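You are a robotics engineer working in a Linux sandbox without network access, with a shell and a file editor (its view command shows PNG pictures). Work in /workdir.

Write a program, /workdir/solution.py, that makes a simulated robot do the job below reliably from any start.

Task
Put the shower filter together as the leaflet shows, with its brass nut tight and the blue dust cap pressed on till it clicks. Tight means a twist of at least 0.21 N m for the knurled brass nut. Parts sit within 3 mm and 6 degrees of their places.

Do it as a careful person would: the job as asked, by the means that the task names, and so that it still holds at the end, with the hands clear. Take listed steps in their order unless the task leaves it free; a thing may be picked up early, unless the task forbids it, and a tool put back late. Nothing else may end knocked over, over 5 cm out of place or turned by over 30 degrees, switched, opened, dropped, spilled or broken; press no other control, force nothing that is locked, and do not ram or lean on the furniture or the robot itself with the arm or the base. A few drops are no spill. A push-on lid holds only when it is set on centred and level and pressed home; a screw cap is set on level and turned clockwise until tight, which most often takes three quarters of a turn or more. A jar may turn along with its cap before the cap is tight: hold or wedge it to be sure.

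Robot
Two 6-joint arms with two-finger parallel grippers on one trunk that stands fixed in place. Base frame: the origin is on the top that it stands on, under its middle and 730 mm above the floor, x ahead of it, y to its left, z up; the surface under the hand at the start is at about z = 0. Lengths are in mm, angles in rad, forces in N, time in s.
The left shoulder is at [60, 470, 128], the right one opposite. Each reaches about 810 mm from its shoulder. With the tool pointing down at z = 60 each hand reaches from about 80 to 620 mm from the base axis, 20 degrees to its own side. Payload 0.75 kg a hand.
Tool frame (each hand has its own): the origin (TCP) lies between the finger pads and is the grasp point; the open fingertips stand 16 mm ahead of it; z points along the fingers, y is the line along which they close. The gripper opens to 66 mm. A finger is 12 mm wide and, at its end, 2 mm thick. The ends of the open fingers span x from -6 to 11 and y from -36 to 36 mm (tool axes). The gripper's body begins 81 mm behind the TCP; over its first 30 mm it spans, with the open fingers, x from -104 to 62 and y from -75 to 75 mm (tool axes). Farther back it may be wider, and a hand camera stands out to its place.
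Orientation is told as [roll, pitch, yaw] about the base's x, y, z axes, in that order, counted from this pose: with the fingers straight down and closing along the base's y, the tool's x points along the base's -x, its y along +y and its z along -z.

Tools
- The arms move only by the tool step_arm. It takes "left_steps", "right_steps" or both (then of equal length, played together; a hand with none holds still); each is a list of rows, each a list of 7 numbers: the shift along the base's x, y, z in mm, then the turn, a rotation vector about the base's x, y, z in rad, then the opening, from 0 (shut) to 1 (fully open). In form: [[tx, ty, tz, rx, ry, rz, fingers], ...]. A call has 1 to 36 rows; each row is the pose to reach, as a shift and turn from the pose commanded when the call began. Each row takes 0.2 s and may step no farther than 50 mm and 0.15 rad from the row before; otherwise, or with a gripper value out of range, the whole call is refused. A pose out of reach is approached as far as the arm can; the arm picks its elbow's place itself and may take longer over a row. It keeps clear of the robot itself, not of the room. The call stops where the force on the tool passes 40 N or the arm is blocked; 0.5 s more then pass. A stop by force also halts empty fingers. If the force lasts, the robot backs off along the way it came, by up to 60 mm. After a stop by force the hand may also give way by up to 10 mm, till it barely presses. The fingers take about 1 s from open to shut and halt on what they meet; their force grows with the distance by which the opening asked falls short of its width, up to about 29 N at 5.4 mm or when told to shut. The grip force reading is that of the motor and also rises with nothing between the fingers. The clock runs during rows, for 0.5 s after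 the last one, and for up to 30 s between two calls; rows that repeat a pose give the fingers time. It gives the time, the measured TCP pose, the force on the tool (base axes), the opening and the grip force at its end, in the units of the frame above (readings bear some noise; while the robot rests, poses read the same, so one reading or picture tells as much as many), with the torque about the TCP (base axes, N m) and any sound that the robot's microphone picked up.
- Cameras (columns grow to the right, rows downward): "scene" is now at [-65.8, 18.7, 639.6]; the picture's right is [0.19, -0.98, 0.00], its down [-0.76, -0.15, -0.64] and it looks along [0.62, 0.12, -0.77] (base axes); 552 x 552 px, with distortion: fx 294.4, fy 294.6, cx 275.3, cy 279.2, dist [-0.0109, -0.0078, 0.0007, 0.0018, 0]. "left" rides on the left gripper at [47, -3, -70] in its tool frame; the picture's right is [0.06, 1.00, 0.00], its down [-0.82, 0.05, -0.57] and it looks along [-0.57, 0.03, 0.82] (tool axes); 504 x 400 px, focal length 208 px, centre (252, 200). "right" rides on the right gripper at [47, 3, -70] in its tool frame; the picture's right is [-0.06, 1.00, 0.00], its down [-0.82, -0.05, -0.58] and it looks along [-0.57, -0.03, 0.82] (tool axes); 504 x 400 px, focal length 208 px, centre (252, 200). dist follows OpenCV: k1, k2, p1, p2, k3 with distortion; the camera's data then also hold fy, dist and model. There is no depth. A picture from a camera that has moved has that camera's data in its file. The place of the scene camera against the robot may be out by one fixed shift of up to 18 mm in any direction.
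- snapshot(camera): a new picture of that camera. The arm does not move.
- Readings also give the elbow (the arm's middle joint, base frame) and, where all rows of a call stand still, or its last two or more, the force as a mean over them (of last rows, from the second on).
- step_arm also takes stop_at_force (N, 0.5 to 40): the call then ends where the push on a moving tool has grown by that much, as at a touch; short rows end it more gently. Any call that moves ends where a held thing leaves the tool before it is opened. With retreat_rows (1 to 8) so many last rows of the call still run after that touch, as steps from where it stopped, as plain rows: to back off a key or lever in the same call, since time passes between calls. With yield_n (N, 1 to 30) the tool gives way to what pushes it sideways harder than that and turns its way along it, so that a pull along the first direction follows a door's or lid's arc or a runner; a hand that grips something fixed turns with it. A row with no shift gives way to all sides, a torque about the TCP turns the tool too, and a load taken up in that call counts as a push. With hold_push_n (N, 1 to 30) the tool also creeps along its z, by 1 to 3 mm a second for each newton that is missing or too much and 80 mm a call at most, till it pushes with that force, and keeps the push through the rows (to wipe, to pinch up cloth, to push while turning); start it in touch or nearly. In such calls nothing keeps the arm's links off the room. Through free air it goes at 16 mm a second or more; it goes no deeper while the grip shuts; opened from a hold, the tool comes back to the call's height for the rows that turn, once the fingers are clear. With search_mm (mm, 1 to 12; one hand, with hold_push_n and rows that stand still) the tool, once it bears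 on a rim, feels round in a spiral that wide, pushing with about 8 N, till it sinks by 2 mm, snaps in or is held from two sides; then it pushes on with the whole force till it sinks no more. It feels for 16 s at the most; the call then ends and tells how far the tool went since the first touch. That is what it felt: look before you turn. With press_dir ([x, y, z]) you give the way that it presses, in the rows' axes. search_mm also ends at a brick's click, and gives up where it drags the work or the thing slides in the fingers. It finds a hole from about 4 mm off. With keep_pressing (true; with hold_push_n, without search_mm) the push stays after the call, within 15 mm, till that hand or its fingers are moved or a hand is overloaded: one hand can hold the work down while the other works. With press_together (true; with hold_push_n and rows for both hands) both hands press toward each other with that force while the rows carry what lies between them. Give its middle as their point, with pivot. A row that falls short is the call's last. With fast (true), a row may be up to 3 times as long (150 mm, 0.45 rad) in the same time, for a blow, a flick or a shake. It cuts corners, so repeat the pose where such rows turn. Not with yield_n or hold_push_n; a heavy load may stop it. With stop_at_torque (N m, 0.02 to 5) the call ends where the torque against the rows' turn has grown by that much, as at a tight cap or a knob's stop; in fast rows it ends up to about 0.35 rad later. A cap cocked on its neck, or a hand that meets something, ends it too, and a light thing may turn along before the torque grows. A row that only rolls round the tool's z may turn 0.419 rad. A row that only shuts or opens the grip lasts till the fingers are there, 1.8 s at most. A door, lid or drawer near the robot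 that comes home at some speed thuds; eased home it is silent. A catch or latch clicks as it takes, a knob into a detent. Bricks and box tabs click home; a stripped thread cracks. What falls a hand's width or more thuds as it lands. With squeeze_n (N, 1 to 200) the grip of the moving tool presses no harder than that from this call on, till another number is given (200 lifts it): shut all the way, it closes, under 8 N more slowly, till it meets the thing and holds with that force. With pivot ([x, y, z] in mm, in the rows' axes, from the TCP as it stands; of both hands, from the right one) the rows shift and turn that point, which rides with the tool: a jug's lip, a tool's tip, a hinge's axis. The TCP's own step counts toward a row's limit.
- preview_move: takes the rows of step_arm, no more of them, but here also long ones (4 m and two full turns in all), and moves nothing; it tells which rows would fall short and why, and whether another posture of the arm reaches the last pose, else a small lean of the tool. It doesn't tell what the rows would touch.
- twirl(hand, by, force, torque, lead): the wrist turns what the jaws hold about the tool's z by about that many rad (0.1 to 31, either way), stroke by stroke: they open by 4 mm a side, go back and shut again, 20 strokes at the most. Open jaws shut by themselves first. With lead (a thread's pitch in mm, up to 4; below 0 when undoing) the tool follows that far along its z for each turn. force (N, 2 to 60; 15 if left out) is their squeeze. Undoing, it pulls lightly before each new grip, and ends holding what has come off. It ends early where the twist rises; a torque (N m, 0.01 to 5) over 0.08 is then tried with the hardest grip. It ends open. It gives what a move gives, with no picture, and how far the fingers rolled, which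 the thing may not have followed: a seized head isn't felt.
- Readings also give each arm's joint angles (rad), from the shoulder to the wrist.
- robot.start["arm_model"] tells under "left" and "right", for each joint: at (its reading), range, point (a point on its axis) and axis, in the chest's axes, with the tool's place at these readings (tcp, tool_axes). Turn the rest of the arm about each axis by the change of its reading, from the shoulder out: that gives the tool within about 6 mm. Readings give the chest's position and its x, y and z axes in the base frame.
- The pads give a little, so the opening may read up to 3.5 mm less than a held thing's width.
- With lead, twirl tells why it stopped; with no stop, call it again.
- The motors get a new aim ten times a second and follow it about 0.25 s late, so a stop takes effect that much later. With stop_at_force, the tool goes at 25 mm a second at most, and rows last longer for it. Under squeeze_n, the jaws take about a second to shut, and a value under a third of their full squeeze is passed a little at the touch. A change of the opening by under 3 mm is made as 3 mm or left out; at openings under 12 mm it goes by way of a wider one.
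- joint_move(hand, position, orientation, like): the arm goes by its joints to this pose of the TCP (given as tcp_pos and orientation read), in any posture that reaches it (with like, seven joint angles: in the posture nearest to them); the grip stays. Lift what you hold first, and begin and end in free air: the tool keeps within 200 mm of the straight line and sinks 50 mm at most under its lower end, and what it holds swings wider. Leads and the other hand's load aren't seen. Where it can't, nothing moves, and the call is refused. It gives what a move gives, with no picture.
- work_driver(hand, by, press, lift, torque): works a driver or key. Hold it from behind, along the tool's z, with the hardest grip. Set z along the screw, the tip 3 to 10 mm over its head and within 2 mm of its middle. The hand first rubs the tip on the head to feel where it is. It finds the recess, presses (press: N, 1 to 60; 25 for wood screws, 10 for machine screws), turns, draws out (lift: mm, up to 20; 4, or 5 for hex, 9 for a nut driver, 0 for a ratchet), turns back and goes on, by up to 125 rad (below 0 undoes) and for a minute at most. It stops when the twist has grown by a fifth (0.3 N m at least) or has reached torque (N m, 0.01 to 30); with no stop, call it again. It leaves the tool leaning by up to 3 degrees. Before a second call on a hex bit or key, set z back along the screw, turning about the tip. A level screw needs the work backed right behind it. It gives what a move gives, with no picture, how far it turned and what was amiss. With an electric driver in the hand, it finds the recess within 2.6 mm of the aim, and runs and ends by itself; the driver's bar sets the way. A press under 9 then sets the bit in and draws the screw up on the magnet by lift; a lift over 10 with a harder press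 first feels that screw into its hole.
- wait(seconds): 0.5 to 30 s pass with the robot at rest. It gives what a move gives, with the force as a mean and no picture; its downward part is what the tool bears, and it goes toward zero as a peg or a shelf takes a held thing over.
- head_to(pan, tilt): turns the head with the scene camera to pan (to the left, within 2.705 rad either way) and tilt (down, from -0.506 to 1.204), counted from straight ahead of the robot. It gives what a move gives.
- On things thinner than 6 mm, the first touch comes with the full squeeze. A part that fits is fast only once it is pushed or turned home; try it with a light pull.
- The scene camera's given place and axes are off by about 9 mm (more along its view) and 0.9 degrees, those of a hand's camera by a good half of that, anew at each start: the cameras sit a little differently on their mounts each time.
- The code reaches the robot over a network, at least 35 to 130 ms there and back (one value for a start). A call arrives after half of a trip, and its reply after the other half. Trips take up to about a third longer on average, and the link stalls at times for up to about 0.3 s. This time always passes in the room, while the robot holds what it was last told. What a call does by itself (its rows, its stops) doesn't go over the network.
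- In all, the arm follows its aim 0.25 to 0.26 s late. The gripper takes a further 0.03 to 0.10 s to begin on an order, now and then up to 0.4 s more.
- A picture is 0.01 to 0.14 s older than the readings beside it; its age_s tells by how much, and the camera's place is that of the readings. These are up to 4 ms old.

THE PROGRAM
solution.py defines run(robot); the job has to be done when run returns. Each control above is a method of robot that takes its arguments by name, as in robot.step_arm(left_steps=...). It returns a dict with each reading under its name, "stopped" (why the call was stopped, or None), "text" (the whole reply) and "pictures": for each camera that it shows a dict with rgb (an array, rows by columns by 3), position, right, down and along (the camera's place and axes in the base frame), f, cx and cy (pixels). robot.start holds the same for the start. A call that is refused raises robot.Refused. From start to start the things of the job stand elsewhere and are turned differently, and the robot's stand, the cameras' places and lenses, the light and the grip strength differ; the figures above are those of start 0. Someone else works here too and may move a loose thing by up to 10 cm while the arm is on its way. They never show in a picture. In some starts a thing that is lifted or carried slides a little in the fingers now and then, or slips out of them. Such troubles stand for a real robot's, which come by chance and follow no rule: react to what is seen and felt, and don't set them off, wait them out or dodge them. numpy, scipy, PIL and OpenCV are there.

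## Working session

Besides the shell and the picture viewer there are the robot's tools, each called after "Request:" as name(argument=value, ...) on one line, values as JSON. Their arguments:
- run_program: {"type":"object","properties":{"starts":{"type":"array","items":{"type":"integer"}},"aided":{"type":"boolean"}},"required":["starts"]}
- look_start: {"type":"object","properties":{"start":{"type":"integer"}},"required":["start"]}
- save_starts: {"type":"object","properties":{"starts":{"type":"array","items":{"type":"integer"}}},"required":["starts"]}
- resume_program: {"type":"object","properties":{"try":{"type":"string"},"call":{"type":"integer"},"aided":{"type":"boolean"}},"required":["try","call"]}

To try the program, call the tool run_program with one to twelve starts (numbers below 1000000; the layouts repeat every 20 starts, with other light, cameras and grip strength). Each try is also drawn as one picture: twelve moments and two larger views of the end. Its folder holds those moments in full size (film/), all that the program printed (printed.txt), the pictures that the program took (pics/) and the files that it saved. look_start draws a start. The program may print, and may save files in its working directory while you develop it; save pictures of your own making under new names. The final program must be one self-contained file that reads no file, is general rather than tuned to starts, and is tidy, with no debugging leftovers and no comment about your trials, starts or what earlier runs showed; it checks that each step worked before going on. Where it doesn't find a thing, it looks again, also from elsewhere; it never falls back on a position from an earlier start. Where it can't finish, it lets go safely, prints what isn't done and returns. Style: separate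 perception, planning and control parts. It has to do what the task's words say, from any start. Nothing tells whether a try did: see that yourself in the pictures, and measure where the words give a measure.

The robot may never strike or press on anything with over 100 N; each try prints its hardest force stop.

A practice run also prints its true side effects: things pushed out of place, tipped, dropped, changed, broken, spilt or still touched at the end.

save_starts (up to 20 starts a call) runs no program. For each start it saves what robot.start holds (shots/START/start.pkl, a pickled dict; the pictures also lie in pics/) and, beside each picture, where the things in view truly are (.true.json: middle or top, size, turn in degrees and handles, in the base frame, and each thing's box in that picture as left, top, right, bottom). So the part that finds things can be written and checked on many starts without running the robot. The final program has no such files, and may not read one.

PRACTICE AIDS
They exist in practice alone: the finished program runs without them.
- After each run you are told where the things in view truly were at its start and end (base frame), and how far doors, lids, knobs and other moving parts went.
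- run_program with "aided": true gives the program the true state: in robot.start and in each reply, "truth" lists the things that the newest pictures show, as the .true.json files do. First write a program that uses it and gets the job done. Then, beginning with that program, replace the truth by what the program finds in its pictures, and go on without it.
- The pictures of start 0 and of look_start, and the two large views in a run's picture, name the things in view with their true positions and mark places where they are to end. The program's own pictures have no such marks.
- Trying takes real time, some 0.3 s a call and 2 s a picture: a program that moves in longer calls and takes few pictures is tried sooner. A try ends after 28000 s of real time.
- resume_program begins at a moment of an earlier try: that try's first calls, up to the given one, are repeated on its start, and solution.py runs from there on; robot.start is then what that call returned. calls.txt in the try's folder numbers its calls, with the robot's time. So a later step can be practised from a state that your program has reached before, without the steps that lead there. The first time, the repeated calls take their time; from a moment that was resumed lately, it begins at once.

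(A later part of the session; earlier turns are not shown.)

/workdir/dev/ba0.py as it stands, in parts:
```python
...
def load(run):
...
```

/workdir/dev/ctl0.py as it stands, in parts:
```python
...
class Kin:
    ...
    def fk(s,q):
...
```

View /tmp/a.png

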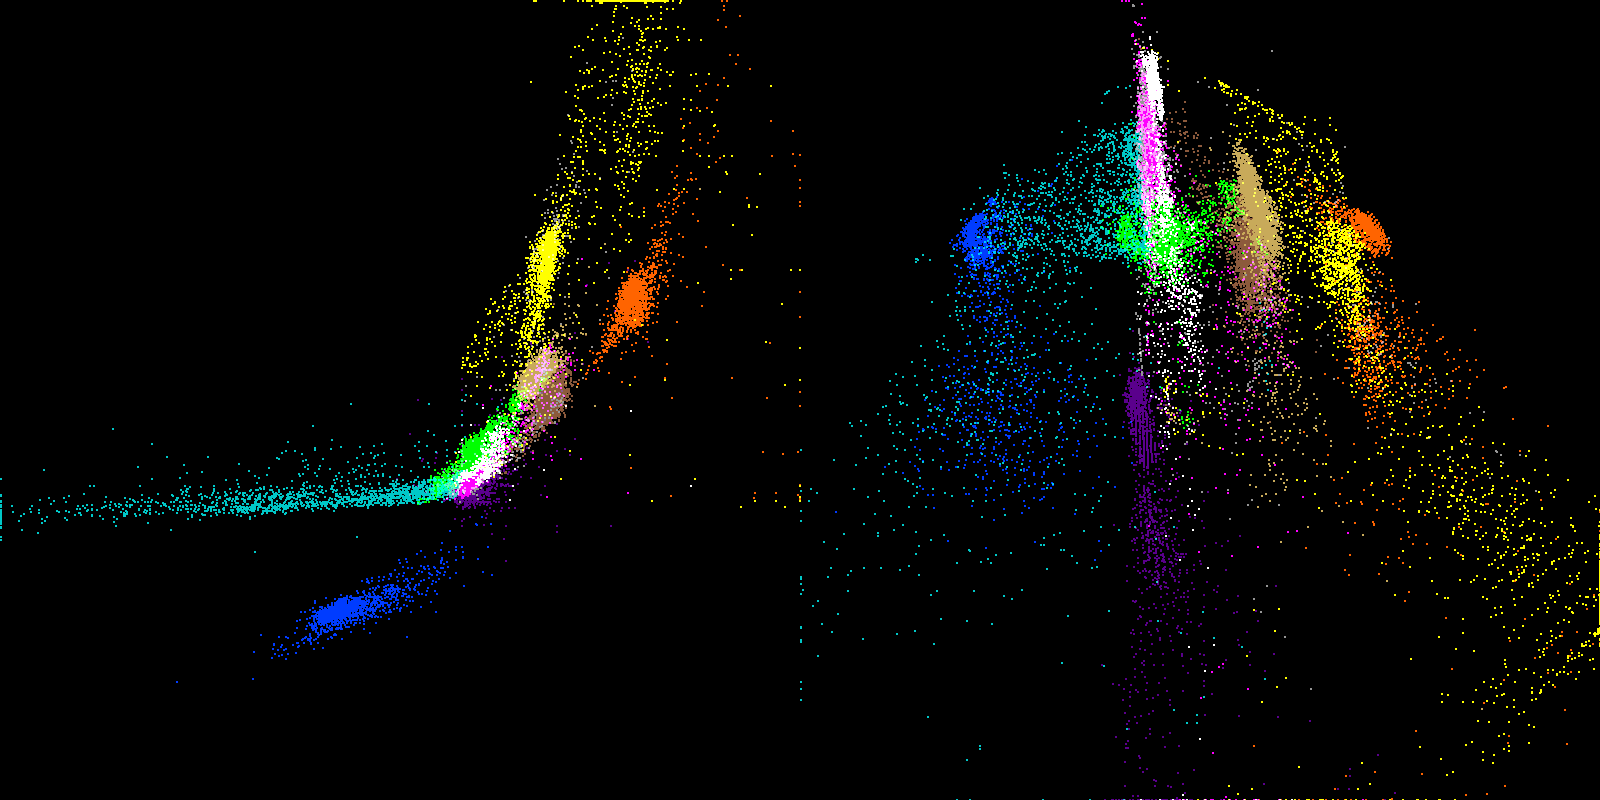

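```bash
cd /workdir; ls -la . dev src runs; cat dev/ctl0.py; cat dev/rec.py
```

```text
.:
total 44
drwxr-xr-x  8 agent agent 4096 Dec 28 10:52 .
drwxr-xr-x 22 root  root  4096 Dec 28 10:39 ..
drwxr-xr-x  2 agent agent 4096 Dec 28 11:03 dev
drwxr-xr-x  2 agent agent 4096 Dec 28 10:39 pics
drwxr-xr-x  8 agent agent 4096 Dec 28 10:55 runs
drwxr-xr-x 22 agent agent 4096 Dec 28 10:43 shots
-rw-r--r--  1 agent agent 6533 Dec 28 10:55 solution.py
drwxr-xr-x  2 agent agent 4096 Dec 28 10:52 src
drwxr-xr-x  3 agent agent 4096 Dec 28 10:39 start0

dev:
total 56
drwxr-xr-x 2 agent agent  4096 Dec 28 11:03 .
drwxr-xr-x 8 agent agent  4096 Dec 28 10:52 ..
-rw-r--r-- 1 agent agent 11136 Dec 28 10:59 ba0.py
-rw-r--r-- 1 agent agent  2232 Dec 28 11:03 coldata.py
-rw-r--r-- 1 agent agent  4176 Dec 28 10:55 ctl0.py
-rw-r--r-- 1 agent agent  1742 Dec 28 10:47 exp2.py
-rw-r--r-- 1 agent agent  1627 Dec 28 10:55 exp3.py
-rw-r--r-- 1 agent agent  2860 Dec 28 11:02 finger.py
-rw-r--r-- 1 agent agent  1155 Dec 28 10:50 kin0.py
-rw-r--r-- 1 agent agent   730 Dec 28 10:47 rec.py
-rw-r--r-- 1 agent agent  1029 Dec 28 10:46 sheet.py

runs:
total 32
drwxr-xr-x 8 agent agent 4096 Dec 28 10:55 .
drwxr-xr-x 8 agent agent 4096 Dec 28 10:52 ..
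drwxr-xr-x 4 agent agent 4096 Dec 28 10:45 002_start0
drwxr-xr-x 4 agent agent 4096 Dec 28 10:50 003_start0
drwxr-xr-x 4 agent agent 4096 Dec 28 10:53 004_start1
drwxr-xr-x 4 agent agent 4096 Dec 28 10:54 004_start14
drwxr-xr-x 4 agent agent 4096 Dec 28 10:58 005_start15
drwxr-xr-x 4 agent agent 4096 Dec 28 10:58 005_start3

src:
total 8
drwxr-xr-x 2 agent agent 4096 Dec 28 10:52 .
drwxr-xr-x 8 agent agent 4096 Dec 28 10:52 ..
import itertools
import numpy as np
from scipy.spatial.transform import Rotation as Rot
np.set_printoptions(precision=2,suppress=True,linewidth=200)
DOWN=np.diag([-1.,1,-1])
J6=[0,1,3,4,5,6]
def rotm(w): return Rot.from_rotvec(w).as_matrix()
def rotv(R): return Rot.from_matrix(R).as_rotvec()
def ori(yaw=0,pitch=0,roll=0): return Rot.from_euler('xyz',[roll,pitch,yaw],degrees=True).as_matrix()@DOWN
def pose(r,h):
    return np.array(r[h+'_tcp_pos']), Rot.from_euler('xyz',r[h+'_orientation']).as_matrix()@DOWN
class Kin:
    def __init__(s,start,h):
        m=start['arm_model'][h]; c=np.array(start['chest position'])
        s.q0=np.array(m['at'])[J6]; s.pt=np.array(m['point'])[J6]+c; s.ax=np.array(m['axis'])[J6]; s.ax/=np.linalg.norm(s.ax,axis=1)[:,None]
        s.p=np.array(m['tcp'])+c; s.R=Rot.from_matrix(np.array(m['tool_axes']).T).as_matrix()
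    def fk(s,q):
        R=np.eye(3);t=np.zeros(3);A=[];P=[]
        Rs=rotm(s.ax*(q-s.q0)[:,None])
        for i in range(6):
            A.append(R@s.ax[i]);P.append(R@s.pt[i]+t)
            t=t+R@(s.pt[i]-Rs[i]@s.pt[i]);R=R@Rs[i]
        p=R@s.p+t;A=np.array(A);P=np.array(P)
        s.P=P
        return p,R@s.R,np.vstack([np.cross(A,p-P).T,A.T])
    def ik(s,p,R,q):
        for _ in range(10):
            a,B,J=s.fk(q); d=np.linalg.solve(J,np.r_[p-a,rotv(R@B.T)]); q=q+d
            if abs(d).max()<1e-5: break
        return q
class Arm:
    def __init__(s,robot,h):
        s.robot=robot;s.h=h;s.k=Kin(robot.start,h);s.q=s.k.q0.copy();s.read(robot.start);s.cmd=(s.p,DOWN);s.g=1.;s.b=np.zeros(6)
        s.half=np.array([4,20,11,5,7,5])*1e-3
        s.P=np.array([np.diag([(x*.7)**2,(x*.3)**2]) for x in s.half])
    def read(s,r):
        s.r=r;s.p,s.R=pose(r,s.h);s.q=s.k.ik(s.p,s.R,np.array(r[s.h+'_joint angles'])[J6])
    def play(s,qs,**kw):
        rows=[]
        for q in qs:
            p,R,_=s.k.fk(q+s.b); rows.append([float(x) for x in (*(p-s.cmd[0]),*rotv(R@s.cmd[1].T),s.g)])
        r=s.robot.step_arm(**{s.h+'_steps':rows},**kw); s.cmd=(p,R); s.read(r); return r
    def follow(s,path,hold=1):
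        q0=s.q; qs=[]; sg=np.zeros(6); last=q0
        for i,q in enumerate(path):
            d=q-last; sg=np.where(abs(d)>3e-4,np.sign(d),sg)
            if i==0: qs.append(q0+sg*s.half*.8)
            qs.append(q+sg*s.half); last=q
        qs+=[qs[-1]]*hold+[path[-1]]
        r=s.play(qs)
        miss=path[-1]-s.q; trav=abs(path[-1]-q0)
        s.robot.note('move',s.h,q0,path[-1],sg,s.half.copy(),s.q)
        b=np.zeros(6)
        for i in range(6):
            s.P[i,0,0]+=(0.02*trav.max())**2*(s.half[i]/.02)**2+ (3e-4)**2
            if sg[i]:
                H=np.array([1,sg[i]]);K=s.P[i]@H/(H@s.P[i]@H+.002**2)
                b[i]=K[0]*miss[i]; s.half[i]+=K[1]*miss[i]; s.P[i]-=np.outer(K,H@s.P[i])
        s.b+=b
        return r
    def line(s,p,R,v=30,hold=1):
        d=np.array(p,float)-s.p; w=rotv(R@s.R.T); n=int(max(np.linalg.norm(d)/v,np.linalg.norm(w)/0.11))+1
        q=s.q;path=[]
        for i in range(n):
            q=s.k.ik(s.p+d*(i+1)/n,rotm(w*(i+1)/n)@s.R,q);path.append(q)
        for i in range(0,n,30): r=s.follow(path[i:i+30],hold)
        return r
    def ok(s,p,R):
        d=np.array(p,float)-s.p; w=rotv(R@s.R.T); q=s.q
        for i in range(12):
            q=s.k.ik(s.p+d*(i+1)/12,rotm(w*(i+1)/12)@s.R,q)
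            if not(.45<q[2]<2.9 and .35<q[4]<2.1 and abs(q[5])<2.9 and abs(q[3])<2.5 and np.linalg.norm(s.k.fk(q)[0]-s.p-d*(i+1)/12)<1): return False
        return True
    def fine(s,p,R,tol=(.4,.4,1.5,.015,.015,.04)):
        W=1/np.array(tol); noise=np.array([1.5,2.5,2.5,1.5,1.5,1.5])*1e-3
        for it in range(8):
            e=np.r_[p-s.p,rotv(R@s.R.T)]*W
            if e@e<2 or (it>2 and e@e<4): return it
            J=s.k.fk(s.q)[2]*W[:,None]; best=None
            for m in itertools.product([0,1],repeat=6):
                m=np.array(m,bool)
                if not m.any(): continue
                d=np.zeros(6); d[m]=np.linalg.lstsq(J[:,m],e,rcond=None)[0]
                c=np.sum((e-J@d)**2)+np.sum((J[:,m]*noise[m])**2)
                if best is None or c<best[0]: best=(c,d)
            s.follow([s.q+best[1]])
        return 8

# ---- development recorder ----
import pickle as _pk
class _Rec:
    def __init__(self, robot):
        self._r = robot; self.Refused = robot.Refused; self.start = robot.start
        self.log = [('start', {}, self._strip(robot.start))]
    def _strip(self, r):
        r = dict(r)
        r['pictures'] = {c: dict(p) for c, p in r.get('pictures', {}).items()}
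        return r
    def __getattr__(self, name):
        f = getattr(self._r, name)
        def call(**kw):
            r = f(**kw)
            self.log.append((name, kw, self._strip(r)))
            return r
        return call
    def note(self, *a):
        self.log.append(('note', a, None))
    def save(self):
        _pk.dump(self.log, open('log.pkl', 'wb'))
```

```bash
cd /workdir; cat dev/exp3.py; cat dev/ba0.py; cat dev/sheet.py
```

```text
def run(robot):
    robot=_Rec(robot)
    try: main(robot)
    finally: robot.save()
def main(robot):
    T={t['name']:t for t in robot.start['truth']}
    B=np.array([*T['filter base']['centre'][:2],0.])
    rng=np.random.default_rng(1)
    A={h:Arm(robot,h) for h in('left','right')}
    A['left'].line([230,350,280],ori()); A['right'].line([230,-350,280],ori())
    robot.snapshot(camera='scene')
    for h,sg in(('left',1),('right',-1)):
        a=A[h]
        for g in (.75,.5,.25,0,1):
            a.g=g; a.play([a.q]*5); robot.snapshot(camera=h)
        d=B[:2]-[60,470*sg]; az=np.degrees(np.arctan2(d[1],d[0])); u=np.r_[d/np.linalg.norm(d),0]
        its=[]
        for k in range(200):
            p=B+[rng.uniform(-20,20),rng.uniform(-20,20),rng.uniform(200,240)];R=ori(az+rng.uniform(-60,60),rng.uniform(-35,0))
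            if not a.ok(p,R): continue
            a.line(p,R); its.append(a.fine(p,R)); robot.snapshot(camera=h)
            if len(its)==6: break
        print(h,its,a.half*1000,a.b*1000)
        a.line(B-u*80+[0,0,250],ori(az,-25))
        for pit,back,z in ((-20,60,200),(-40,35,170),(-40,50,120),(-35,60,80)):
            if a.ok(B-u*back+[0,0,z],ori(az,pit)): a.line(B-u*back+[0,0,z],ori(az,pit)); robot.snapshot(camera=h)
        a.line(B-u*80+[0,0,250],ori(az,-25))
        n=0
        while n<14:
            p=np.array([rng.uniform(170,380),sg*rng.uniform(130,430),rng.uniform(160,240)]);R=ori(rng.uniform(-80,80)-sg*20,rng.uniform(-25,15),rng.uniform(-20,20))
            if not a.ok(p,R): continue
            n+=1;a.line(p,R); robot.snapshot(camera=h)
        a.line([230,350*sg,280],ori())
import sys; sys.path.insert(0,'/workdir/dev')
from ctl0 import *
import pickle, cv2
G=dict(pl=44,plz=6,br=29,bz=34,br2=27.5,bz2=36,sr=23.5,sz=42,pr=6,pz=140,tr=5.8,tz=164.5,tr2=4.5,tz2=166,
  dr=22,dh=10,dr2=19.5,dr3=9,dhole=6.5,wr=21.5,wh=24,whole=6.5,kr=21.5,kh=24,khole=6.5,orr=21.5,oh=24,ohole=6.5,
  cr=29,cz=16,cr2=26,ch=19,chole=6.5,cz0=5,nr=15,nh=12,nhole=6.3,ar=10,az=14,ar2=9,ah=15,vr=28,vh=94,vr2=25,bo=95,boz=8,zero=0)
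SH={'filter base':dict(rims=[('br','bz'),('br2','bz2'),('sr','sz'),('tr2','tz2'),('tr','tz'),('pr','pz')],walls=[('pr','sz','pz'),('tr','pz','tz'),('br','plz','bz')],sq=[('pl','plz'),('pl','zero')],sol=[('pl','zero','plz',1),('br','zero','bz',0),('br2','zero','bz2',0),('sr','zero','sz',0),('pr','zero','pz',0),('tr','zero','tz',0),('tr2','zero','tz2',0)]),
'sieve disc':dict(rims=[('dr','dh'),('dr','zero'),('dr2','dh'),('dr3','dh'),('dhole','dh')],walls=[('dr','zero','dh')],sol=[('dr','zero','dh',0)]),
'white felt cartridge':dict(rims=[('wr','wh'),('wr','zero'),('whole','wh')],walls=[('wr','zero','wh')],sol=[('wr','zero','wh',0)]),
'black carbon cartridge':dict(rims=[('kr','kh'),('kr','zero'),('khole','kh')],walls=[('kr','zero','kh')],sol=[('kr','zero','kh',0)]),
'orange mineral cartridge':dict(rims=[('orr','oh'),('orr','zero'),('ohole','oh')],walls=[('orr','zero','oh')],sol=[('orr','zero','oh',0)]),
'chrome filter top':dict(rims=[('cr','cz'),('cr2','ch'),('chole','ch'),('cr','cz0')],walls=[('cr','cz0','cz')],sol=[('cr','cz0','cz',0),('cr2','zero','ch',0)]),
'knurled brass nut':dict(rims=[('nr','nh'),('nr','zero'),('nhole','nh')],walls=[('nr','zero','nh')],sol=[('nr','zero','nh',0)]),
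'blue dust cap':dict(rims=[('ar','az'),('ar2','ah'),('ar','zero')],walls=[('ar','zero','az')],sol=[('ar','zero','az',0),('ar2','zero','ah',0)]),
'clear filter sleeve':dict(rims=[('vr','vh'),('vr2','vh'),('vr','zero')],walls=[('vr','zero','vh')],sol=[('vr','zero','vh',0)]),
'housing board':dict(sq=[('bo','boz'),('bo','zero')],sol=[('bo','zero','boz',1)])}
SH['cartridge board']=SH['housing board']
GK=list(G)
def hidden(P,c,sol,eps=.3):
    D=c-P; out=np.zeros(len(P),bool)
    with np.errstate(all='ignore'):
      for r,z0,z1,sq in sol:
        r=r-eps; a=(z0+eps-P[:,2])/D[:,2]; b=(z1-eps-P[:,2])/D[:,2]; lo=np.maximum(np.minimum(a,b),0); hi=np.minimum(np.maximum(a,b),1)
        if sq:
            for k in(0,1):
                a=(-r-P[:,k])/D[:,k];b=(r-P[:,k])/D[:,k]; lo=np.maximum(lo,np.minimum(a,b));hi=np.minimum(hi,np.maximum(a,b))
        else:
            A=(D[:,:2]**2).sum(1);B=(P[:,:2]*D[:,:2]).sum(1);C=(P[:,:2]**2).sum(1)-r*r; s=np.sqrt(B*B-A*C)
            lo=np.maximum(lo,(-B-s)/A);hi=np.minimum(hi,(-B+s)/A)
        out|=lo<hi
    return out
def samples(sh,c,f):
    """points, tangents, radial dir, index of r, z params"""
    out=[]; step=3*np.linalg.norm(c)/f
    for rk,zk in sh.get('rims',[]):
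        r,z=G[rk],G[zk]; n=max(10,int(2*np.pi*r/(3*np.linalg.norm(c-[0,0,z])/f))); a=np.arange(n)*2*np.pi/n; e=np.c_[np.cos(a),np.sin(a),0*a]
        out.append((e*r+[0,0,z],np.c_[-e[:,1],e[:,0],0*a],e,np.full(n,GK.index(rk)),np.full(n,GK.index(zk))))
    for rk,z0,z1 in sh.get('walls',[]):
        r=G[rk];d=np.hypot(*c[:2])
        if d<r*1.05: continue
        n=max(1,int((G[z1]-G[z0])/step)); z=G[z0]+(np.arange(n)+.5)/n*(G[z1]-G[z0])
        for s in(-1,1):
            a=np.arctan2(c[1],c[0])+s*np.arccos(r/d); e=np.tile([np.cos(a),np.sin(a),0],(n,1))
            out.append((e*r+z[:,None]*[0,0,1],np.tile([0,0,1.],(n,1)),e,np.full(n,GK.index(rk)),np.full(n,GK.index('zero'))))
    for rk,zk in sh.get('sq',[]):
        r,z=G[rk],G[zk];n=int(2*r/step/1.5)+2;t=np.linspace(-.88,.88,n)*r
        for k in range(4):
            e=np.array([np.cos(k*np.pi/2),np.sin(k*np.pi/2),0]);T=np.array([-e[1],e[0],0])
            facing=e@c>r
            if zk=='zero' and not facing: continue
            if zk!='zero' and facing and rk=='pl': continue
            out.append((e*r+t[:,None]*T+[0,0,z],np.tile(T,(n,1)),np.tile(e,(n,1)),np.full(n,GK.index(rk)),np.full(n,GK.index(zk))))
    return [np.concatenate(x) for x in zip(*out)]
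class Pic:
    def __init__(s,p):
        s.rgb=p['rgb'];s.R0=Rot.from_matrix(np.c_[p['right'],p['down'],p['along']]).as_matrix();s.p0=np.array(p['position'],float);s.R=s.R0.copy();s.p=s.p0.copy();s.f=p['f'];s.c=np.array([p['cx'],p['cy']])-.5
        s.im=cv2.GaussianBlur(s.rgb.astype(np.float32),(0,0),.6)
        dark=(cv2.blur(s.rgb,(3,3)).max(2)<55).astype(np.uint8); dark=cv2.morphologyEx(dark,cv2.MORPH_OPEN,np.ones((3,3)))
        n,l=cv2.connectedComponents(dark); keep=set(l[-1])|set(l[200:,0])|set(l[200:,-1]); keep.discard(0)
        s.mask=cv2.dilate(np.isin(l,list(keep)).astype(np.uint8),np.ones((11,11)))>0
    def proj(s,X):
        Y=(X-s.p)@s.R; return Y[:,:2]/Y[:,2:]*s.f+s.c,Y[:,2]
def feats(pic,things):
    res=[]
    for k,t in enumerate(things):
        if t.get('skip'): continue
        c=(pic.p-t['p'])@t['R']; P,T,E,ri,zi=samples(SH[t['name']],c,pic.f); X=P@t['R'].T+t['p']
        uv,z=pic.proj(X); ok=(z>20)&(z<600)&(uv>5).all(1)&(uv<[498,394]).all(1)
        if ok.sum()<5: continue
        ok[ok]&=~pic.mask[uv[ok,1].astype(int),uv[ok,0].astype(int)]
        for o in things:
            ok&=~hidden((X-o['p'])@o['R'],(pic.p-o['p'])@o['R'],[(G[a],G[b],G[c_],q) for a,b,c_,q in SH[o['name']]['sol']],-6 if o.get('skip') else .3)
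        if ok.sum()<5: continue
        X=X[ok];uv=uv[ok];d=pic.proj(X+T[ok]@t['R'].T*.01)[0]-uv;d/=np.linalg.norm(d,axis=1)[:,None]
        res.append((np.full(len(X),k),X,uv,np.c_[-d[:,1],d[:,0]],E[ok]@t['R'].T,ri[ok],zi[ok]))
    return [np.concatenate(x) for x in zip(*res)] if res else None
def profile(im,uv,n,off):
    t=np.c_[-n[:,1],n[:,0]]; acc=0
    for a in(-1,0,1):
        q=(uv[:,None]+off[None,:,None]*n[:,None]+a*t[:,None]).astype(np.float32)
        acc=acc+cv2.remap(im,q[...,0],q[...,1],cv2.INTER_CUBIC,borderMode=cv2.BORDER_REPLICATE)
    return acc/3
def edges(pic,uv,n,rng):
    off=np.arange(-rng-1,rng+1.01,.5); pr=profile(pic.im,uv,n,off); g=np.linalg.norm(pr[:,2:]-pr[:,:-2],axis=2); off=off[1:-1]
    pk=(g[:,1:-1]>=g[:,:-2])&(g[:,1:-1]>=g[:,2:]); sc=pk*np.sqrt(g[:,1:-1])*np.exp(-.5*(off[1:-1]/(rng*.6))**2)
    j=sc.argmax(1)+1;i=np.arange(len(j));a,b,c=g[i,j-1],g[i,j],g[i,j+1]
    d=off[j]+.25*(a-c)/np.minimum(a-2*b+c,-1e-6)
    return d,np.where(sc.max(1)>0,b,0)
def coarse(pic,things,R=32):
    gx=cv2.Sobel(cv2.GaussianBlur(pic.im,(0,0),1),cv2.CV_32F,1,0)/8;gy=cv2.Sobel(cv2.GaussianBlur(pic.im,(0,0),1),cv2.CV_32F,0,1)/8
    Gs=[np.minimum(np.linalg.norm(gx*np.cos(a)+gy*np.sin(a),axis=2),12)*~pic.mask for a in np.arange(8)*np.pi/8]
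    Gs=np.array([g-.7*Gs[(i+4)%8] for i,g in enumerate(Gs)])
    F=feats(pic,things)
    if F is None: return
    X,n=F[1],F[3]; b=np.round(np.arctan2(n[:,1],n[:,0])/np.pi*8).astype(int)%8
    rng=np.random.default_rng(0); best=(-1,);pop=rng.normal(size=(3000,6))*[.04,.04,.04,5,5,5]
    for it in range(6):
        Rs=rotm(pop[:,:3])@pic.R; Y=np.einsum('knj,kji->kni',X[None,::2]-(pic.p+pop[:,None,3:]),Rs); uv=np.round(Y[...,:2]/Y[...,2:]*pic.f+pic.c).astype(int)
        sc=Gs[b[::2],uv[...,1].clip(0,399),uv[...,0].clip(0,503)].mean(1); top=pop[np.argsort(-sc)[:30]]
        pop=np.r_[top,np.repeat(top,30,0)+rng.normal(size=(900,6))*np.array([.01,.01,.01,3,3,3])*.7**it]
    pic.R=rotm(top[0,:3])@pic.R;pic.p=pic.p+top[0,3:]
def load(run):
    L=pickle.load(open(run+'/log.pkl','rb')); S=L[0][2]; things=[]
    for t in S['truth']:
        if t['name'] not in SH: continue
        p=np.array([*t['centre'][:2],t['foot_top_z'][0]]);R=rotm([0,0,np.radians(t['yaw'])])
        if t['name']=='filter base': p=p-R@[3,0,0]
        things.append(dict(name=t['name'],p=p,p0=p.copy(),R=R,skip=t['tilt']!=0))
    pics=[];last=S
    for n,kw,r in L:
        if r is None: continue
        if 'left_tcp_pos' in r: last=r
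        for c,p in r['pictures'].items():
            if c!='scene': q=Pic(p);q.h=c;q.r=last;pics.append(q)
    return S,things,pics
def draw(pic,things,s=2):
    im=cv2.resize(pic.rgb,None,fx=s,fy=s,interpolation=cv2.INTER_CUBIC);F=feats(pic,things)
    if F:
        for u in F[2]: cv2.circle(im,tuple(np.round((u+.5)*s-.5).astype(int)),0,(255,0,255),-1)
    return im
def solve(sets,geo,rng,fix=('zero','bo','boz','tz2','vh','ah','ch')):
    import scipy.sparse as sp, scipy.sparse.linalg as sl
    ng=len(GK); base=ng; Js=[];rs=[];idx=[]
    for things,pics in sets: idx.append((base,base+3*len(things))); base+=3*len(things)+6*len(pics)
    H=np.zeros((base,base));gr=np.zeros(base);stat=[]
    for (things,pics),(it,ip) in zip(sets,idx):
        for k,t in enumerate(things):
            i=it+3*k; H[i,i]+=1/.3**2;H[i+1,i+1]+=1/.3**2;H[i+2,i+2]+=1/.01**2; gr[i:i+2]+=(t['p0']-t['p'])[:2]/.3**2
        for k,pic in enumerate(pics):
            i=ip+6*k; w=1/np.array([15,15,15,.08,.08,.08])**2; H[i:i+6,i:i+6]+=np.diag(w); gr[i:i+6]+=w*np.r_[pic.p0-pic.p,rotv(pic.R0@pic.R.T)]
            F=feats(pic,things); pic.n=0
            if F is None: continue
            tk,X,uv,n,E,ri,zi=F; d,st=edges(pic,uv,n,rng)
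            Y=(X-pic.p)@pic.R; g=np.c_[n,-(n*Y[:,:2]).sum(1)/Y[:,2]]*pic.f/Y[:,2:]@pic.R.T
            J=np.zeros((len(X),ng+3*len(things)+6));a=np.arange(len(X))
            if geo: J[a,ri]+=(g*E).sum(1);J[a,zi]+=g[:,2]
            J[a,ng+3*tk]=g[:,0];J[a,ng+3*tk+1]=g[:,1]
            sq=np.array(['sq' in SH[t['name']] for t in things])[tk]&np.isin(ri,[GK.index('pl'),GK.index('bo')])
            J[a,ng+3*tk+2]=np.cross(X-np.array([t['p'] for t in things])[tk],g)[:,2]*sq
            J[:,-6:]=-np.c_[g,np.cross(X-pic.p,g)]
            for f in fix: J[:,GK.index(f)]=0
            w=np.clip(st/10,0,1)**2/(1+(d/(rng*.2))**2)**2/.5**2
            cols=np.r_[np.arange(ng),it+np.arange(3*len(things)),i+np.arange(6)]
            Hh=(J.T*w)@J; H[np.ix_(cols,cols)]+=Hh;gr[cols]+=J.T@(w*d); pic.H=Hh[-6:,-6:]
            pic.n=((abs(d)<.7)&(st>4)).sum();pic.frac=pic.n/len(d); stat.append(np.c_[ri,zi,d,st])
    H[:ng,:ng]+=np.eye(ng)
    x=np.linalg.solve(H,gr)
    for k,v in zip(GK,x): G[k]+=v
    for (things,pics),(it,ip) in zip(sets,idx):
        for k,t in enumerate(things): t['p']=t['p']+[*x[it+3*k:it+3*k+2],0];t['R']=rotm([0,0,x[it+3*k+2]])@t['R']
        for k,p in enumerate(pics): p.p=p.p+x[ip+6*k:ip+6*k+3];p.R=rotm(x[ip+6*k+3:ip+6*k+6])@p.R
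    return np.concatenate(stat)
if __name__=='__main__':
    D=[load('/workdir/runs/'+r) for r in('002_start0' ,'005_start3','005_start15')[1:]]
    for S,things,pics in D:
        for p in pics: coarse(p,things)
    sets=[d[1:] for d in D]
    for rng in(4,4,3,3): solve(sets,0,rng)
    for rng in(4,3,3,3,3,2,2,2,2,2,2,2): st=solve(sets,1,rng)
    print({k:round(float(v),2) for k,v in G.items()})
    for S,things,pics in D: print([(p.n,round(p.frac,2)) for p in pics if p.n])
    for S,things,pics in D:
        for p in pics: p.im=None
    pickle.dump((G,D),open('/tmp/ba.pkl','wb'))
    from PIL import Image
    S,things,pics=D[1]
    ims=[draw(p,things)[:600,200:800] for p in (pics[7],pics[13],pics[14],pics[15],pics[20],pics[42])]
    Image.fromarray(np.vstack([np.hstack(ims[:3]),np.hstack(ims[3:])])).save('/tmp/a.png')
import sys, glob
from PIL import Image, ImageDraw
def sheet(files,out,cols=3,scale=1.0,rot=False,crop=None):
    ims=[Image.open(f).convert('RGB') for f in files]
    if crop: ims=[i.crop(crop) for i in ims]
    if rot: ims=[i.rotate(180) for i in ims]
    ims=[i.resize((int(i.width*scale),int(i.height*scale)),Image.LANCZOS) for i in ims]
    w=max(i.width for i in ims);h=max(i.height for i in ims)
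    rows=(len(ims)+cols-1)//cols
    W=Image.new('RGB',(w*min(cols,len(ims)),h*rows))
    for k,i in enumerate(ims):
        ImageDraw.Draw(i).text((3,3),files[k].split('/')[-1],fill=(255,255,0))
        W.paste(i,((k%cols)*w,(k//cols)*h))
    W.save(out)
if __name__=='__main__':
    import argparse
    a=argparse.ArgumentParser();a.add_argument('files',nargs='+');a.add_argument('-o',default='/tmp/s.png');a.add_argument('-c',type=int,default=3);a.add_argument('-s',type=float,default=1);a.add_argument('-r',action='store_true');a.add_argument('-k',type=int,nargs=4)
    a=a.parse_args(); sheet(a.files,a.o,a.c,a.s,a.r,a.k)
```

View /workdir/start0/pics/000_scene.png

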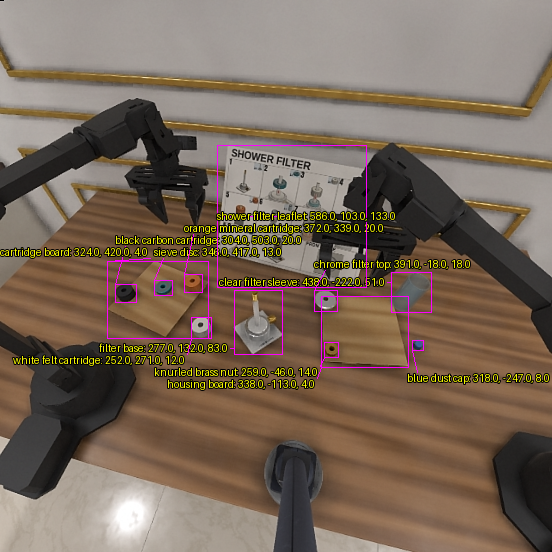

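```bash
cd /workdir; python3 -c "
import pickle,numpy as np,sys
sys.path.insert(0,'dev')
from ctl0 import *
np.set_printoptions(precision=4,suppress=True)
for n in (0,7):
  S=pickle.load(open(f'shots/{n}/start.pkl','rb'))
  print(S.keys())
  for h in('left','right'):
    k=Kin(S,h);p,R,J=k.fk(np.zeros(6));print(h,p,R,k.P,J[3:].T,sep='\n')
  print({a:(b if a!='rgb' else b.shape) for a,b in S['pictures']['scene'].items()})
  print({a:(b if a!='rgb' else b.shape) for a,b in S['pictures']['left'].items()})
  break
print(S['text'][:1500])
"; ls runs/002_start0/pics | head -80; python3 dev/sheet.py runs/005_start3/pics/0{08,12,14,15,16,20}_*.png -o /tmp/s.png -c 3 -r; ls runs/005_start3/pics | head -60
```

```text
dict_keys(['stopped', 'text', 'time', 'left_tcp_pos', 'left_orientation', 'left_force', 'left_torque', 'left_finger_gap', 'left_grasp_force', 'left_joint angles', 'left_elbow', 'right_tcp_pos', 'right_orientation', 'right_force', 'right_torque', 'right_finger_gap', 'right_grasp_force', 'right_joint angles', 'right_elbow', 'chest position', 'chest axes', 'head pan, tilt', 'pictures', 'arm_model'])
left
[119.067  470.062  927.9128]
[[ 1.      0.0007 -0.0009]
 [-0.0007  1.     -0.    ]
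 [ 0.0009  0.      1.    ]]
[[ 59.8    470.1     80.1   ]
 [ 59.8    470.1    128.1   ]
 [119.3012 470.0704 428.1179]
 [119.2619 470.1144 628.1385]
 [119.2389 470.114  728.1042]
 [119.1616 470.1255 832.909 ]]
[[ 0.      0.     -1.    ]
 [ 0.      1.      0.    ]
 [ 0.      1.      0.    ]
 [ 0.      0.     -1.    ]
 [-0.      1.     -0.    ]
 [ 0.0001  0.     -1.    ]]
right
[ 119.1768 -469.8591  927.9174]
[[ 1.     -0.0008 -0.0006]
 [ 0.0008  1.      0.0001]
 [ 0.0006 -0.0001  1.    ]]
[[  59.8    -469.9      80.1   ]
 [  59.8    -469.9     128.1   ]
 [ 119.3582 -469.8829  428.1219]
 [ 119.3087 -469.8638  628.0647]
 [ 119.3063 -469.875   728.1   ]
 [ 119.2505 -469.895   832.9091]]
[[ 0.      0.      1.    ]
 [-0.      1.      0.    ]
 [-0.      1.     -0.    ]
 [ 0.0001  0.0001  1.    ]
 [-0.      1.     -0.0001]
 [ 0.0001  0.0001  1.    ]]
{'position': array([-65.8,  18.7, 639.6]), 'right': array([ 0.1947, -0.9809,  0.    ]), 'down': array([-0.7575, -0.1503, -0.6353]), 'along': array([ 0.6232,  0.1237, -0.7722]), 'f': 294.4, 'cx': 275.3, 'cy': 279.2, 'fy': 294.6, 'dist': array([-0.0109, -0.0078,  0.0007,  0.0018,  0.    ]), 'model': 'radial', 'age_s': 0.032, 'rgb': (552, 552, 3)}
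{'position': array([320.6, 313.3, 323.3]), 'right': array([-0.0595,  0.9982,  0.0052]), 'down': array([0.8207, 0.046 , 0.5695]), 'along': array([ 0.5682,  0.0381, -0.8219]), 'f': 208.5, 'cx': 252.0, 'cy': 200.0, 'age_s': 0.033, 'rgb': (400, 504, 3)}
time: 0.0
left_tcp_pos: [366.8, 316.5, 253.2]
left_orientation: [0.005, 0.007, 0.0]
left_force: [0.0, 0.5, 0.0]
left_torque: [0.01, -0.01, -0.01]
left_finger_gap: 66.0
left_grasp_force: 0.1
left_joint angles: [0.464, -0.045, 0.0, 1.541, -0.002, 1.656, 0.463]
left_elbow: [101.0, 449.0, 429.9]
right_tcp_pos: [286.9, -42.6, 255.9]
right_orientation: [-0.012, 0.007, 0.001]
right_force: [1.1, -0.2, 0.1]
right_torque: [-0.01, -0.05, 0.03]
right_finger_gap: 66.0
right_grasp_force: 0.0
right_joint angles: [1.082, 0.531, 0.0, 0.703, 0.002, 1.922, 1.08]
right_elbow: [155.0, -290.9, 356.9]
chest position: [-0.2, 0.1, 128.1]
chest axes: [[1.0, 0.0, 0.0], [0.0, 1.0, 0.0], [0.0, 0.0, 1.0]]
head pan, tilt: [0.195, 0.883]
000_left.json
000_left.png
000_right.json
000_right.png
000_scene.json
000_scene.png
003_scene.json
003_scene.png
005_left.json
005_left.png
007_left.json
007_left.png
010_left.json
010_left.png
012_left.json
012_left.png
014_left.json
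014_left.png
018_left.json
018_left.png
020_left.json
020_left.png
023_left.json
023_left.png
027_left.json
027_left.png
029_left.json
029_left.png
033_left.json
033_left.png
035_left.json
035_left.png
039_left.json
039_left.png
041_left.json
041_left.png
045_left.json
045_left.png
047_left.json
047_left.png
051_right.json
051_right.png
053_right.json
053_right.png
057_right.json
057_right.png
059_right.json
059_right.png
063_right.json
063_right.png
065_right.json
065_right.png
069_right.json
069_right.png
071_right.json
071_right.png
075_right.json
075_right.png
076_scene.json
076_scene.png
000_left.json
000_left.png
000_right.json
000_right.png
000_scene.json
000_scene.png
004_scene.json
004_scene.png
006_left.json
006_left.png
008_left.json
008_left.png
010_left.json
010_left.png
013_left.json
013_left.png
015_left.json
015_left.png
020_left.json
020_left.png
024_left.json
024_left.png
027_left.json
027_left.png
034_left.json
034_left.png
039_left.json
039_left.png
047_left.json
047_left.png
050_left.json
050_left.png
053_left.json
053_left.png
057_left.json
057_left.png
060_left.json
060_left.png
062_left.json
062_left.png
065_left.json
065_left.png
067_left.json
067_left.png
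069_left.json
069_left.png
072_left.json
072_left.png
075_left.json
075_left.png
077_left.json
077_left.png
080_left.json
080_left.png
082_left.json
082_left.png
085_left.json
085_left.png
087_left.json
087_left.pngTraceback (most recent call last):
  File "/workdir/dev/sheet.py", line 18, in <module>
    a=a.parse_args(); sheet(a.files,a.o,a.c,a.s,a.r,a.k)
                      ~~~~~^^^^^^^^^^^^^^^^^^^^^^^^^^^^^
  File "/workdir/dev/sheet.py", line 4, in sheet
    ims=[Image.open(f).convert('RGB') for f in files]
         ~~~~~~~~~~^^^
    fp = builtins.open(filename, "rb")
FileNotFoundError: [Errno 2] No such file or directory: 'runs/005_start3/pics/012_*.png'
```

```bash
cd /workdir; python3 dev/sheet.py runs/002_start0/pics/0{12,20,29,41,53,59,65,71,47}_*.png -o /tmp/s.png -c 3 -r
```

```text
(no output)
```

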